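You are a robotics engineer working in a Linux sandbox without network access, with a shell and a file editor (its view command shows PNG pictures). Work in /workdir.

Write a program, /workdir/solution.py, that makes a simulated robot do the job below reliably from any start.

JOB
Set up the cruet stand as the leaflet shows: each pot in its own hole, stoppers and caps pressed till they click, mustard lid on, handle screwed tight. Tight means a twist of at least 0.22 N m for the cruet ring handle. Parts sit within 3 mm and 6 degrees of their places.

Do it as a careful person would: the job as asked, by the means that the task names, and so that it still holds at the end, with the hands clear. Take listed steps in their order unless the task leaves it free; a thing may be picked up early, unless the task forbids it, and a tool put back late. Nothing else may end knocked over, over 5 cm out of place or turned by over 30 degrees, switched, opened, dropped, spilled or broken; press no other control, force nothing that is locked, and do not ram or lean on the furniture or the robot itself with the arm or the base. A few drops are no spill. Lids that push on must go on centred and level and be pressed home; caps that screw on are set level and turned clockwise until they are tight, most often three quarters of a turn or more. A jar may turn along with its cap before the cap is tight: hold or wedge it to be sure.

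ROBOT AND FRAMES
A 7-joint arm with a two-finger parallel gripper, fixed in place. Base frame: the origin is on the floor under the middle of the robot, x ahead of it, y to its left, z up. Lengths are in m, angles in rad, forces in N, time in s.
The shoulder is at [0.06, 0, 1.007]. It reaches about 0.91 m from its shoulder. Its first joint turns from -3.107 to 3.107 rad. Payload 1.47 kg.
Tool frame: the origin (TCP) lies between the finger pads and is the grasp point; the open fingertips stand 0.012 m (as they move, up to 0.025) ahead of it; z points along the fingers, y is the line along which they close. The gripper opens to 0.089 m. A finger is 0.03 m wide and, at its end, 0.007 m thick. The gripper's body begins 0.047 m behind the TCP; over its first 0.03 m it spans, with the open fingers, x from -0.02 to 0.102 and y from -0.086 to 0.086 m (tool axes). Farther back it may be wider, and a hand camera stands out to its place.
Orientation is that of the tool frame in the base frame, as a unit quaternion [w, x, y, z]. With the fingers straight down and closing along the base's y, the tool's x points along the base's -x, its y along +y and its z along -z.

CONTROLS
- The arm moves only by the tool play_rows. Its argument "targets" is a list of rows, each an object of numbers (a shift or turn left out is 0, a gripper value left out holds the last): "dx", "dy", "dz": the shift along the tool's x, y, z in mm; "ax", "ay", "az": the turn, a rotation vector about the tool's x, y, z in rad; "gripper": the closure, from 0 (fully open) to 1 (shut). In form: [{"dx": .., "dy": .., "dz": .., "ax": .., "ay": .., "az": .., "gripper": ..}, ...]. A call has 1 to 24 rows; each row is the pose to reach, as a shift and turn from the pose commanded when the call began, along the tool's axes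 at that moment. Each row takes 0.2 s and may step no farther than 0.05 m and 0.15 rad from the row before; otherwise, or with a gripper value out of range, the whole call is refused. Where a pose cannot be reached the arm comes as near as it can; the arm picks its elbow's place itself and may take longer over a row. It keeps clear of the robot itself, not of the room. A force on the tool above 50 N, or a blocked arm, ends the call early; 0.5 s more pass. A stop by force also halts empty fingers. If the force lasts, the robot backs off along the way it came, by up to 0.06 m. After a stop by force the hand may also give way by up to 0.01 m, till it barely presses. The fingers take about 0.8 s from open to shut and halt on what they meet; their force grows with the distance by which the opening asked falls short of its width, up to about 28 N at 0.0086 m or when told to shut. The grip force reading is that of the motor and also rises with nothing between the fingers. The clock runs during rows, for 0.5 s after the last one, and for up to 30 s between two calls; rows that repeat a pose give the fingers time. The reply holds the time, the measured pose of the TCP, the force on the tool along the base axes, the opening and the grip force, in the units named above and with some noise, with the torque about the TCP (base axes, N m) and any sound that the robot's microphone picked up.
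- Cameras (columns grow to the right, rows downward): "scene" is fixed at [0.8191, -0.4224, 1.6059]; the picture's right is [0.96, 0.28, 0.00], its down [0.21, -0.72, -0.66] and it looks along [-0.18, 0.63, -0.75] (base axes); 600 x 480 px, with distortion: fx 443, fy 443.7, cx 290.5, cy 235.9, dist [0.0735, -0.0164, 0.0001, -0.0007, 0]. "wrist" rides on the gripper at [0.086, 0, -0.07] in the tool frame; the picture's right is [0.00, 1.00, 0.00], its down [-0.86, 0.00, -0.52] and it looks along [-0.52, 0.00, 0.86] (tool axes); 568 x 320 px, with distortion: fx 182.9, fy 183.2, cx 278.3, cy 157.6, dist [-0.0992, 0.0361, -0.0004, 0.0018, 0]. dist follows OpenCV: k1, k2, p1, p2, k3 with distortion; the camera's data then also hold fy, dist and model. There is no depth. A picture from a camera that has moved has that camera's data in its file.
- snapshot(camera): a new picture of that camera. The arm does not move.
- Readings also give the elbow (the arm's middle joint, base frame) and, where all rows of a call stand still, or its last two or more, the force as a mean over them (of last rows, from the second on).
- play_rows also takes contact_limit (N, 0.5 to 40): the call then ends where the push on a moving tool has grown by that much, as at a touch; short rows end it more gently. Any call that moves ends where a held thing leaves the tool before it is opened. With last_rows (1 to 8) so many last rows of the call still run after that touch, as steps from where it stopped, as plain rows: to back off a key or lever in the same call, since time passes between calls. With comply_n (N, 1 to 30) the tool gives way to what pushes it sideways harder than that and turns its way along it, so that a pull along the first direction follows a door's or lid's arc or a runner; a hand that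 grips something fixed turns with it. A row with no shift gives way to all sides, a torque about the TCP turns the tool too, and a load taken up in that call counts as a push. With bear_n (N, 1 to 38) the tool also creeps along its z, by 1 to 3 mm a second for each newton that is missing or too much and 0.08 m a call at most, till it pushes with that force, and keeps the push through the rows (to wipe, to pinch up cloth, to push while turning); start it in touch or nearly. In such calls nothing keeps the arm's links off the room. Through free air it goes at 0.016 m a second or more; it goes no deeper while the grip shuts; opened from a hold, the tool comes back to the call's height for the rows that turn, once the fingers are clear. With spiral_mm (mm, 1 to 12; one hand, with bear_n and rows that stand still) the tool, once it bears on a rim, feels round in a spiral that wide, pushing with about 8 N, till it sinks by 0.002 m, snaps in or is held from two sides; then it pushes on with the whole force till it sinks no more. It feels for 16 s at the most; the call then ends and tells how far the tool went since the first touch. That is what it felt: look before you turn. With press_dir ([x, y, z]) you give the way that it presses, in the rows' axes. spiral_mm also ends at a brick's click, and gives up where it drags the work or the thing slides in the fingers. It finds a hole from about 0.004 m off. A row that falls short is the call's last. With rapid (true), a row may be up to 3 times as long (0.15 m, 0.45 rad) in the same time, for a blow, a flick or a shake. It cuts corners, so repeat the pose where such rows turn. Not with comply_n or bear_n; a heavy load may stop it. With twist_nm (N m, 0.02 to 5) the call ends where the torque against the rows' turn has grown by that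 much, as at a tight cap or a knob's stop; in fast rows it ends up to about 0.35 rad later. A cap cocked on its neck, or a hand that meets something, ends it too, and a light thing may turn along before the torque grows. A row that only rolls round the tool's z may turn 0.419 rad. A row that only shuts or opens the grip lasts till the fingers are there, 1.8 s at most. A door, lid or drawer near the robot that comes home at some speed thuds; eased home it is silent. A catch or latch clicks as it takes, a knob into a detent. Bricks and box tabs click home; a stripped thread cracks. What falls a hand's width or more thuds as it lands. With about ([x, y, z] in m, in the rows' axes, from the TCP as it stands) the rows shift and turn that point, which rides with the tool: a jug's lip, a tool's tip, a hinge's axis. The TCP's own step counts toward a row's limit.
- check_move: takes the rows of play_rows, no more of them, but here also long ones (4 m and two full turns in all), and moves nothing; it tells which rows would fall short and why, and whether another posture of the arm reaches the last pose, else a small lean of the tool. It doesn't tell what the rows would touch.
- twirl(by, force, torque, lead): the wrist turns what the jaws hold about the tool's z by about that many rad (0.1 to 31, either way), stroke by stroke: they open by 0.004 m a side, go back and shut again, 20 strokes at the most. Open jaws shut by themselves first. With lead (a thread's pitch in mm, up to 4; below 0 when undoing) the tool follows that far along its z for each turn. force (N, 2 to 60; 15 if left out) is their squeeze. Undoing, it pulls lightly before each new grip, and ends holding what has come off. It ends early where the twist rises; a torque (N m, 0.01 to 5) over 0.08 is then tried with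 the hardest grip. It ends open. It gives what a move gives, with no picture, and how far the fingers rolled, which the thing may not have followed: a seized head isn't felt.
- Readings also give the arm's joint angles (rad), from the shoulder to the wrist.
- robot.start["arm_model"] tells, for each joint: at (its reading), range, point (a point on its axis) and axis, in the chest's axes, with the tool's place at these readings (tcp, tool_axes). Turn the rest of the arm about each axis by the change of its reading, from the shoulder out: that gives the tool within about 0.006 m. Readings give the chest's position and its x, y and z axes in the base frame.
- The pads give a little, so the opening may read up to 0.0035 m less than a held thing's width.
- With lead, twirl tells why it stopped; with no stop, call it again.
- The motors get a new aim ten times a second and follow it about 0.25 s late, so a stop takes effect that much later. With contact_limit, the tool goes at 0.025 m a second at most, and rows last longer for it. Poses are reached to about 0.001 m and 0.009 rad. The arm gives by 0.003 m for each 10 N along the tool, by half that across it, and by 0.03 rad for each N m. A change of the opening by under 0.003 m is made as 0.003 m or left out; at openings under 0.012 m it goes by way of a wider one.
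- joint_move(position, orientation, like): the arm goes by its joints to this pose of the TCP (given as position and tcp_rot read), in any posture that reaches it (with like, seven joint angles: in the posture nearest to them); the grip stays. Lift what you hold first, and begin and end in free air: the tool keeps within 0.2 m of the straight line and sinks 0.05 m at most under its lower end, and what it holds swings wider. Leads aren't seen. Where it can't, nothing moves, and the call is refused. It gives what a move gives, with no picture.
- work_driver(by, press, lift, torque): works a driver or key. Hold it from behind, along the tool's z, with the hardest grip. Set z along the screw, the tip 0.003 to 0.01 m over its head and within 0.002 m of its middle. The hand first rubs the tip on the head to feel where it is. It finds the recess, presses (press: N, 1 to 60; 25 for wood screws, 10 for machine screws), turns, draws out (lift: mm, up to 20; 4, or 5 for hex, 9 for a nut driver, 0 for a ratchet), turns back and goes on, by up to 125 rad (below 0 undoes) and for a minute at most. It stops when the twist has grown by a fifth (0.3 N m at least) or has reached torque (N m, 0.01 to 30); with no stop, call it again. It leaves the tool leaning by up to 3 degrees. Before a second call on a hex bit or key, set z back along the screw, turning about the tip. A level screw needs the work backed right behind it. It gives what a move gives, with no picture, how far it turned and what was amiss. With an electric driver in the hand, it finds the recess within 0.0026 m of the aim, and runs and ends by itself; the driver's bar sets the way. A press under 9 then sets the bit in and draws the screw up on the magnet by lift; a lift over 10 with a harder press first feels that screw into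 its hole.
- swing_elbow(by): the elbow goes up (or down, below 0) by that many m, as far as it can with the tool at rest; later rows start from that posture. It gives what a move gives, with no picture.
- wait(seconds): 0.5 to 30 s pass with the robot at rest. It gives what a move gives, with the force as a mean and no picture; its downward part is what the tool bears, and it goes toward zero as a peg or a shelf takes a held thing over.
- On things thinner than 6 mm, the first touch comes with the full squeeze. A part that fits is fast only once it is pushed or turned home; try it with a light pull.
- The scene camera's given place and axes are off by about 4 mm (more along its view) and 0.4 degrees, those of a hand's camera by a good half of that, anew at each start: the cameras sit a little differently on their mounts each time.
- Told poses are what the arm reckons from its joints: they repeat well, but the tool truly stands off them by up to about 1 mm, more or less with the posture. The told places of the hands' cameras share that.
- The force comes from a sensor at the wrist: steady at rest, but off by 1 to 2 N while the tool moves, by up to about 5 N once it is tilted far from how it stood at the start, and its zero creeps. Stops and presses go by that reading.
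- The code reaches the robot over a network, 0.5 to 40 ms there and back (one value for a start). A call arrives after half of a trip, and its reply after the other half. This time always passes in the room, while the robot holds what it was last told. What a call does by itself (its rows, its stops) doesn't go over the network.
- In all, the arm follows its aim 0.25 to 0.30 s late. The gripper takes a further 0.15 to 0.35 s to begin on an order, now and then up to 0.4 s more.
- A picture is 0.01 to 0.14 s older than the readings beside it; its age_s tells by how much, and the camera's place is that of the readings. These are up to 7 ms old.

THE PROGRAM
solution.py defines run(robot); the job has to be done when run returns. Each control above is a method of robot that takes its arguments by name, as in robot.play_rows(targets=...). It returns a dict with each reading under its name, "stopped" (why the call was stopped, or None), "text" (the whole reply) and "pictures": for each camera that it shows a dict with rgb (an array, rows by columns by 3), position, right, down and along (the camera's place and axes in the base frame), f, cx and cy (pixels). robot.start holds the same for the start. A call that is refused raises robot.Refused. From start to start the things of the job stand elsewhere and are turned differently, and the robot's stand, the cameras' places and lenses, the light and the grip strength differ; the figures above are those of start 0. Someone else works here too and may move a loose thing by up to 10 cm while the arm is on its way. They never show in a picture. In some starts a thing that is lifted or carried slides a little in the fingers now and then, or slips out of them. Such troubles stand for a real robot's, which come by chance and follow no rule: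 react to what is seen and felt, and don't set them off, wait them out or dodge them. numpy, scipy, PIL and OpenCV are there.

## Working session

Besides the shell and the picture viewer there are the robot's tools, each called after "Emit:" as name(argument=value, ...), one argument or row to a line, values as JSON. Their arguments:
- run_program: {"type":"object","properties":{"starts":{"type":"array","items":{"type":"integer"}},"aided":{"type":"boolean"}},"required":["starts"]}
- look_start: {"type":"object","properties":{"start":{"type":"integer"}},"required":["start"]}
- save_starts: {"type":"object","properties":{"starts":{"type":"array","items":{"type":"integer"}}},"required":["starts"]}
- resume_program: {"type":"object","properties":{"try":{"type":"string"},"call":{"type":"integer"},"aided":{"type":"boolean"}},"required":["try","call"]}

Start 0 reads:
clock: 0.0
position: [0.4596, -0.0561, 0.9905]
tcp_rot: [0.0, 0.0, 1.0, 0.0]
ft_force: [0.0, 0.0, 0.0]
moment: [0.0, 0.0, 0.0]
gripper_width: 0.0888
grasp_force: 0.1
joint angles: [-1.67, -0.904, 1.136, 2.155, 0.796, 1.504, 2.332]
elbow: [0.129, 0.2112, 1.2057]
chest position: [-0.0001, -0.0001, 1.007]
chest axes: [[1.0, -0.0002, 0.0], [0.0002, 1.0, 0.0], [0.0, 0.0, 1.0]]
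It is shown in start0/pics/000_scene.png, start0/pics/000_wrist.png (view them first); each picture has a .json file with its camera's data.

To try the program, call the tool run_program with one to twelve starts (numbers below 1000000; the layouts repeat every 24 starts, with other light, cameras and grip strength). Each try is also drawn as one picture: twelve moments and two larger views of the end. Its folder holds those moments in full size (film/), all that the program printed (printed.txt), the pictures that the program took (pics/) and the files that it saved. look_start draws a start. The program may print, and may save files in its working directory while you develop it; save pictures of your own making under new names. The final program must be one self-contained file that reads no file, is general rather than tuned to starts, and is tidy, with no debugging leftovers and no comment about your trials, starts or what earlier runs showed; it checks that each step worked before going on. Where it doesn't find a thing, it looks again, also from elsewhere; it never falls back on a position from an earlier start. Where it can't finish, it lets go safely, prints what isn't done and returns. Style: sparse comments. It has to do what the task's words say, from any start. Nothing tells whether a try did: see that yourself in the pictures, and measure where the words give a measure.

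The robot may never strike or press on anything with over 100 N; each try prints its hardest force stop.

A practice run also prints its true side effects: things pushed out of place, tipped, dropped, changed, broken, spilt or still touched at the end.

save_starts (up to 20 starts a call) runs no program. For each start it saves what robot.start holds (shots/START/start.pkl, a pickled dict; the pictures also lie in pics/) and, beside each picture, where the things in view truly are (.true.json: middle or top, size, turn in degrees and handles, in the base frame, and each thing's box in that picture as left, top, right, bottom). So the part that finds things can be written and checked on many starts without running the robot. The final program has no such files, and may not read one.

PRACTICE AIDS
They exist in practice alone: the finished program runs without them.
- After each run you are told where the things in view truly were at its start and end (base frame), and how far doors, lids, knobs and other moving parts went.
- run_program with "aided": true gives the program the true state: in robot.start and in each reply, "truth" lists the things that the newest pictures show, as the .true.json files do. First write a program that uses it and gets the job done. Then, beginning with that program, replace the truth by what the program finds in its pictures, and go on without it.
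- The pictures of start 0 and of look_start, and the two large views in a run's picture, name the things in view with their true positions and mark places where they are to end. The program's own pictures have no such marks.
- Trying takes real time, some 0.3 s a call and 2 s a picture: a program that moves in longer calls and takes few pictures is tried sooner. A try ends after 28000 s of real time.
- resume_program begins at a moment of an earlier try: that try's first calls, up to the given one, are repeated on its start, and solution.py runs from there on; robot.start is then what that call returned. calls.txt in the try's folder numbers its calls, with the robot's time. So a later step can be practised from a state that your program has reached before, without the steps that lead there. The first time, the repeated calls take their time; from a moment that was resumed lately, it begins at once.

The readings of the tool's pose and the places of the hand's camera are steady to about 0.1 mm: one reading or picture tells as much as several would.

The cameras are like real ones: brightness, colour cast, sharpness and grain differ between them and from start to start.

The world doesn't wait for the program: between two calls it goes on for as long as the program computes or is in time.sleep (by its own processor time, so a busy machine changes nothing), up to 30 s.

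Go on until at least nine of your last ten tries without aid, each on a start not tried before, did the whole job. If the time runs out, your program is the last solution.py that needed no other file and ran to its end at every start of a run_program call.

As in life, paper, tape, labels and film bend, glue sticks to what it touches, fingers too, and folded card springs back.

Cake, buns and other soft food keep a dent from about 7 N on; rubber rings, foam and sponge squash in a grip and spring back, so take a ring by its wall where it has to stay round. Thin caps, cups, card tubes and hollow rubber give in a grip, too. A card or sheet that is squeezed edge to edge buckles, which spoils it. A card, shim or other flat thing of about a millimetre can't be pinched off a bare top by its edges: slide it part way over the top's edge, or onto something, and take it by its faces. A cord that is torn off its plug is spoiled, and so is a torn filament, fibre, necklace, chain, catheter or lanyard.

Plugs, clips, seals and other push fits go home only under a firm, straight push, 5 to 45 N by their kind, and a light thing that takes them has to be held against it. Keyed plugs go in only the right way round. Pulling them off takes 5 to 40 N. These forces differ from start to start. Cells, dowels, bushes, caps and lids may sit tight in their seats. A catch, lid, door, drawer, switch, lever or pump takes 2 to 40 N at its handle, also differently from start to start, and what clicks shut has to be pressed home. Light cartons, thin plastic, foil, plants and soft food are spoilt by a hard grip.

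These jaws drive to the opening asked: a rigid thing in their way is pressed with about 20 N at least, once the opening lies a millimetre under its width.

```bash
cd /workdir; ls -laR . | head -50; cat start0/pics/*.json; nproc; free -g; python3 -c "import numpy, scipy, cv2, PIL; print(numpy.__version__, scipy.__version__, cv2.__version__, PIL.__version__)"; python3 --version; pip list 2>/dev/null
```

```text
.:
total 16
drwxr-xr-x  4 agent agent 4096 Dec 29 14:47 .
drwxr-xr-x 22 root  root  4096 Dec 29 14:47 ..
drwxr-xr-x  2 agent agent 4096 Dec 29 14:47 pics
drwxr-xr-x  3 agent agent 4096 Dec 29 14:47 start0

./pics:
total 8
drwxr-xr-x 2 agent agent 4096 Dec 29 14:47 .
drwxr-xr-x 4 agent agent 4096 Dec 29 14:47 ..

./start0:
total 12
drwxr-xr-x 3 agent agent 4096 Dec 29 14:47 .
drwxr-xr-x 4 agent agent 4096 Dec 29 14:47 ..
drwxr-xr-x 2 agent agent 4096 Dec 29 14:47 pics

./start0/pics:
total 720
drwxr-xr-x 2 agent agent   4096 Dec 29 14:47 .
drwxr-xr-x 3 agent agent   4096 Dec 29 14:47 ..
-rw-r--r-- 1 agent agent    277 Jan  1  1970 000_scene.json
-rw-r--r-- 1 agent agent 444385 Jan  1  1970 000_scene.png
-rw-r--r-- 1 agent agent    268 Jan  1  1970 000_wrist.json
-rw-r--r-- 1 agent agent 271080 Jan  1  1970 000_wrist.png
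{"position": [0.8191, -0.4224, 1.6059], "right": [0.9607, 0.2776, 0.0], "down": [0.2089, -0.7229, -0.6586], "along": [-0.1828, 0.6327, -0.7525], "f": 443.0, "cx": 290.5, "cy": 235.9, "fy": 443.7, "dist": [0.0735, -0.0164, 0.0001, -0.0007, 0], "model": "radial", "age_s": 0.112}{"position": [0.3735, -0.0568, 1.0616], "right": [-0.0007, 1.0, 0.0], "down": [0.856, 0.0005, 0.517], "along": [0.517, 0.0004, -0.856], "f": 182.9, "cx": 278.3, "cy": 157.6, "fy": 183.2, "dist": [-0.0992, 0.0361, -0.0004, 0.0018, 0], "model": "radial", "age_s": 0.099}2
               total        used        free      shared  buff/cache   available
Mem:               3           0           3           0           0           3
Swap:              0           0           0
2.3.5 1.16.1 4.12.0 12.3.0
Python 3.13.15
```

View /workdir/start0/pics/000_scene.png

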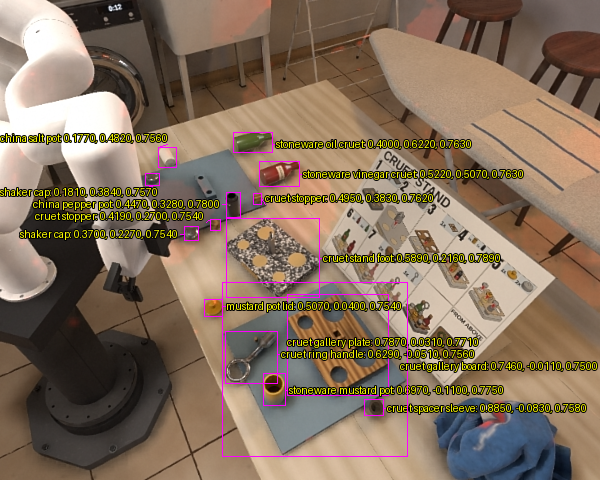

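View /workdir/start0/pics/000_wrist.png

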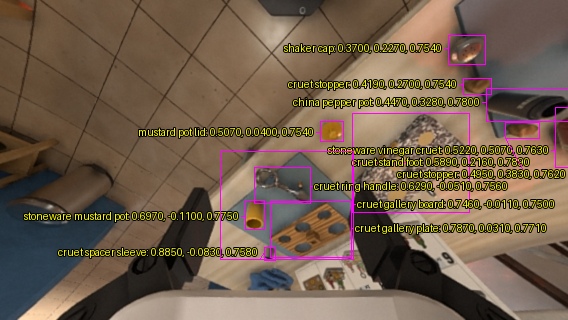

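Emit:
save_starts(
  starts=[0,1,2,3,4,5,6,7,8,9,10,11,12,13,14,15,16,17,18,19],
)

```text
shots/0: start.pkl, pics/000_scene.true.json, pics/000_wrist.true.json
shots/1: start.pkl, pics/000_scene.true.json, pics/000_wrist.true.json
shots/2: start.pkl, pics/000_scene.true.json, pics/000_wrist.true.json
shots/3: start.pkl, pics/000_scene.true.json, pics/000_wrist.true.json
shots/4: start.pkl, pics/000_scene.true.json, pics/000_wrist.true.json
shots/5: start.pkl, pics/000_scene.true.json, pics/000_wrist.true.json
shots/6: start.pkl, pics/000_scene.true.json, pics/000_wrist.true.json
shots/7: start.pkl, pics/000_scene.true.json, pics/000_wrist.true.json
shots/8: start.pkl, pics/000_scene.true.json, pics/000_wrist.true.json
shots/9: start.pkl, pics/000_scene.true.json, pics/000_wrist.true.json
shots/10: start.pkl, pics/000_scene.true.json, pics/000_wrist.true.json
shots/11: start.pkl, pics/000_scene.true.json, pics/000_wrist.true.json
shots/12: start.pkl, pics/000_scene.true.json, pics/000_wrist.true.json
shots/13: start.pkl, pics/000_scene.true.json, pics/000_wrist.true.json
shots/14: start.pkl, pics/000_scene.true.json, pics/000_wrist.true.json
shots/15: start.pkl, pics/000_scene.true.json, pics/000_wrist.true.json
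shots/16: start.pkl, pics/000_scene.true.json, pics/000_wrist.true.json
shots/17: start.pkl, pics/000_scene.true.json, pics/000_wrist.true.json
shots/18: start.pkl, pics/000_scene.true.json, pics/000_wrist.true.json
shots/19: start.pkl, pics/000_scene.true.json, pics/000_wrist.true.json
```

```bash
cd /workdir; ls -R shots | head -30; cat shots/0/pics/*scene*.true.json; echo; python3 -c "
import pickle
d=pickle.load(open('shots/0/start.pkl','rb'))
for k,v in d.items():
    if k!='pictures': print(k, v)
for k,v in d['pictures'].items():
    print(k,{a:(b if a!='rgb' else b.shape) for a,b in v.items()})
"
```

```text
shots:
0
1
10
11
12
13
14
15
16
17
18
19
2
3
4
5
6
7
8
9

shots/0:
pics
start.pkl

shots/0/pics:
000_scene.json
000_scene.png
000_scene.true.json
{"time_s": 0.0, "things": [{"name": "cruet stand foot", "centre": [0.589, 0.216, 0.789], "size": [0.2, 0.14, 0.098], "yaw": -31.0, "tilt": 0, "foot_top_z": [0.74, 0.838], "box": [226, 218, 319, 297]}, {"name": "cruet spacer sleeve", "centre": [0.885, -0.083, 0.758], "size": [0.028, 0.028, 0.028], "yaw": -79.0, "tilt": 20, "foot_top_z": [0.738, 0.778], "box": [364, 399, 383, 415]}, {"name": "cruet gallery plate", "centre": [0.787, 0.031, 0.771], "size": [0.188, 0.129, 0.03], "yaw": -45.0, "tilt": 0, "foot_top_z": [0.756, 0.786], "box": [287, 294, 388, 395]}, {"name": "stoneware oil cruet", "centre": [0.4, 0.622, 0.763], "size": [0.047, 0.047, 0.114], "yaw": 131.0, "tilt": 90, "foot_top_z": [0.736, 0.79], "box": [233, 132, 272, 152]}, {"name": "stoneware vinegar cruet", "centre": [0.522, 0.507, 0.763], "size": [0.047, 0.047, 0.114], "yaw": -44.0, "tilt": 90, "foot_top_z": [0.731, 0.795], "box": [259, 161, 299, 186]}, {"name": "china salt pot", "centre": [0.177, 0.482, 0.756], "size": [0.033, 0.033, 0.064], "yaw": -135.0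, "tilt": 90, "foot_top_z": [0.734, 0.778], "box": [158, 147, 176, 167]}, {"name": "china pepper pot", "centre": [0.447, 0.328, 0.78], "size": [0.033, 0.033, 0.064], "yaw": -41.0, "tilt": 0, "foot_top_z": [0.748, 0.812], "box": [226, 192, 240, 217]}, {"name": "stoneware mustard pot", "centre": [0.697, -0.11, 0.775], "size": [0.04, 0.04, 0.054], "yaw": 112.0, "tilt": 0, "foot_top_z": [0.748, 0.802], "box": [263, 373, 285, 405]}, {"name": "mustard pot lid", "centre": [0.507, 0.04, 0.754], "size": [0.04, 0.04, 0.028], "yaw": 36.0, "tilt": 0, "foot_top_z": [0.74, 0.768], "box": [204, 299, 222, 316]}, {"name": "cruet stopper", "centre": [0.419, 0.27, 0.754], "size": [0.024, 0.024, 0.028], "yaw": 140.0, "tilt": 0, "foot_top_z": [0.74, 0.768], "box": [210, 219, 220, 230]}, {"name": "cruet stopper", "centre": [0.495, 0.383, 0.762], "size": [0.024, 0.024, 0.028], "yaw": 40.0, "tilt": 0, "foot_top_z": [0.748, 0.776], "box": [253, 193, 261, 204]}, {"name": "shaker cap", "centre": [0.37, 0.227, 0.754], "size": [0.034, 0.034, 0.018], "yaw": -52.0, "tilt": 19, "foot_top_z": [0.739, 0.769], "box": [184, 226, 198, 240]}, {"name": "shaker cap", "centre": [0.181, 0.384, 0.757], "size": [0.034, 0.034, 0.018], "yaw": -44.0, "tilt": 0, "foot_top_z": [0.748, 0.766], "box": [145, 173, 159, 185]}, {"name": "cruet ring handle", "centre": [0.629, -0.051, 0.756], "size": [0.053, 0.025, 0.125], "yaw": -28.0, "tilt": 97, "foot_top_z": [0.735, 0.777], "box": [225, 331, 277, 383]}, {"name": "cruet gallery board", "centre": [0.746, -0.011, 0.75], "size": [0.27, 0.28, 0.02], "yaw": -45.0, "tilt": 0, "foot_top_z": [0.74, 0.76], "box": [222, 282, 407, 456]}]}
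stopped None
text clock: 0.0
position: [0.4596, -0.0561, 0.9905]
tcp_rot: [0.0, 0.0, 1.0, 0.0]
ft_force: [0.0, 0.0, 0.0]
moment: [0.0, 0.0, 0.0]
gripper_width: 0.0888
grasp_force: 0.1
joint angles: [-1.67, -0.904, 1.136, 2.155, 0.796, 1.504, 2.332]
elbow: [0.129, 0.2112, 1.2057]
chest position: [-0.0001, -0.0001, 1.007]
chest axes: [[1.0, -0.0002, 0.0], [0.0002, 1.0, 0.0], [0.0, 0.0, 1.0]]
clock 0.0
position [0.4596, -0.0561, 0.9905]
tcp_rot [0.0, 0.0, 1.0, 0.0]
ft_force [0.0, 0.0, 0.0]
moment [0.0, 0.0, 0.0]
gripper_width 0.0888
grasp_force 0.1
joint angles [-1.67, -0.904, 1.136, 2.155, 0.796, 1.504, 2.332]
elbow [0.129, 0.2112, 1.2057]
chest position [-0.0001, -0.0001, 1.007]
chest axes [[1.0, -0.0002, 0.0], [0.0002, 1.0, 0.0], [0.0, 0.0, 1.0]]
arm_model {'at': [-1.66993, -0.90356, 1.13673, 2.15531, 0.79535, 1.505, 2.33141], 'range': [[-3.05433, 3.05433], [-2.02458, 2.05949], [-3.05433, 3.05433], [-0.05236, 3.15905], [-3.05433, 3.05433], [-1.65806, 3.10669], [-3.05433, 3.05433]], 'point': [[0.06, 0.0, 0.0], [0.06, 0.0, 0.0], [0.0828, 0.229, 0.1813], [0.1288, 0.2107, 0.1986], [0.4072, -0.001, 0.2302], [0.4072, -0.001, 0.2302], [0.4596, -0.056, 0.1332]], 'axis': [[0.0, 0.0, 1.0], [0.9951, -0.099, 0.0], [0.0778, 0.7817, 0.6188], [0.4741, 0.517, -0.7127], [0.6885, -0.7222, -0.0659], [0.7238, 0.69, -0.0003], [-0.0003, -0.0001, -1.0]], 'slides': [False, False, False, False, False, False, False], 'tcp': [0.4596, -0.056, -0.0166], 'tool_axes': [[-1.0, -0.0009, 0.0003], [-0.0009, 1.0, -0.0001], [-0.0003, -0.0001, -1.0]]}
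scene {'position': array([ 0.8191, -0.4224,  1.6059]), 'right': array([0.9607, 0.2776, 0.    ]), 'down': array([ 0.2089, -0.7229, -0.6586]), 'along': array([-0.1828,  0.6327, -0.7525]), 'f': 443.0, 'cx': 290.5, 'cy': 235.9, 'fy': 443.7, 'dist': array([ 0.0735, -0.0164,  0.0001, -0.0007,  0.    ]), 'model': 'radial', 'age_s': 0.112, 'rgb': (480, 600, 3)}
wrist {'position': array([ 0.3735, -0.0568,  1.0616]), 'right': array([-7.e-04,  1.e+00,  0.e+00]), 'down': array([8.56e-01, 5.00e-04, 5.17e-01]), 'along': array([ 5.17e-01,  4.00e-04, -8.56e-01]), 'f': 182.9, 'cx': 278.3, 'cy': 157.6, 'fy': 183.2, 'dist': array([-0.0992,  0.0361, -0.0004,  0.0018,  0.    ]), 'model': 'radial', 'age_s': 0.099, 'rgb': (320, 568, 3)}
```

Emit:
save_starts(
  starts=[20,21,22,23,24,25,26,27,28,29,30,31,32,33,34,35,36,37,38,39],
)

```text
shots/20: start.pkl, pics/000_scene.true.json, pics/000_wrist.true.json
shots/21: start.pkl, pics/000_scene.true.json, pics/000_wrist.true.json
shots/22: start.pkl, pics/000_scene.true.json, pics/000_wrist.true.json
shots/23: start.pkl, pics/000_scene.true.json, pics/000_wrist.true.json
shots/24: start.pkl, pics/000_scene.true.json, pics/000_wrist.true.json
shots/25: start.pkl, pics/000_scene.true.json, pics/000_wrist.true.json
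shots/26: start.pkl, pics/000_scene.true.json, pics/000_wrist.true.json
shots/27: start.pkl, pics/000_scene.true.json, pics/000_wrist.true.json
shots/28: start.pkl, pics/000_scene.true.json, pics/000_wrist.true.json
shots/29: start.pkl, pics/000_scene.true.json, pics/000_wrist.true.json
shots/30: start.pkl, pics/000_scene.true.json, pics/000_wrist.true.json
shots/31: start.pkl, pics/000_scene.true.json, pics/000_wrist.true.json
shots/32: start.pkl, pics/000_scene.true.json, pics/000_wrist.true.json
shots/33: start.pkl, pics/000_scene.true.json, pics/000_wrist.true.json
shots/34: start.pkl, pics/000_scene.true.json, pics/000_wrist.true.json
shots/35: start.pkl, pics/000_scene.true.json, pics/000_wrist.true.json
shots/36: start.pkl, pics/000_scene.true.json, pics/000_wrist.true.json
shots/37: start.pkl, pics/000_scene.true.json, pics/000_wrist.true.json
shots/38: start.pkl, pics/000_scene.true.json, pics/000_wrist.true.json
shots/39: start.pkl, pics/000_scene.true.json, pics/000_wrist.true.json
```

```bash
cd /workdir; mkdir -p view; python3 -c "
import pickle,cv2,numpy as np
for g in range(4):
    ims=[]
    for s in range(g*6,g*6+6):
        try:
            d=pickle.load(open(f'shots/{s}/start.pkl','rb'))
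        except Exception as e:
            ims.append(np.zeros((480,600,3),np.uint8)); continue
        im=d['pictures']['scene']['rgb'][:,:,::-1].copy()
        cv2.putText(im,str(s),(5,25),0,1,(0,255,255),2)
        ims.append(im)
    cv2.imwrite(f'view/m{g}.png',np.vstack([np.hstack(ims[:3]),np.hstack(ims[3:])]))
d=pickle.load(open(f'shots/0/start.pkl','rb'))
cv2.imwrite('view/s0.png',cv2.resize(d['pictures']['scene']['rgb'][100:,100:,::-1],None,fx=3,fy=3,interpolation=cv2.INTER_CUBIC))
"
```

```text
(no output)
```

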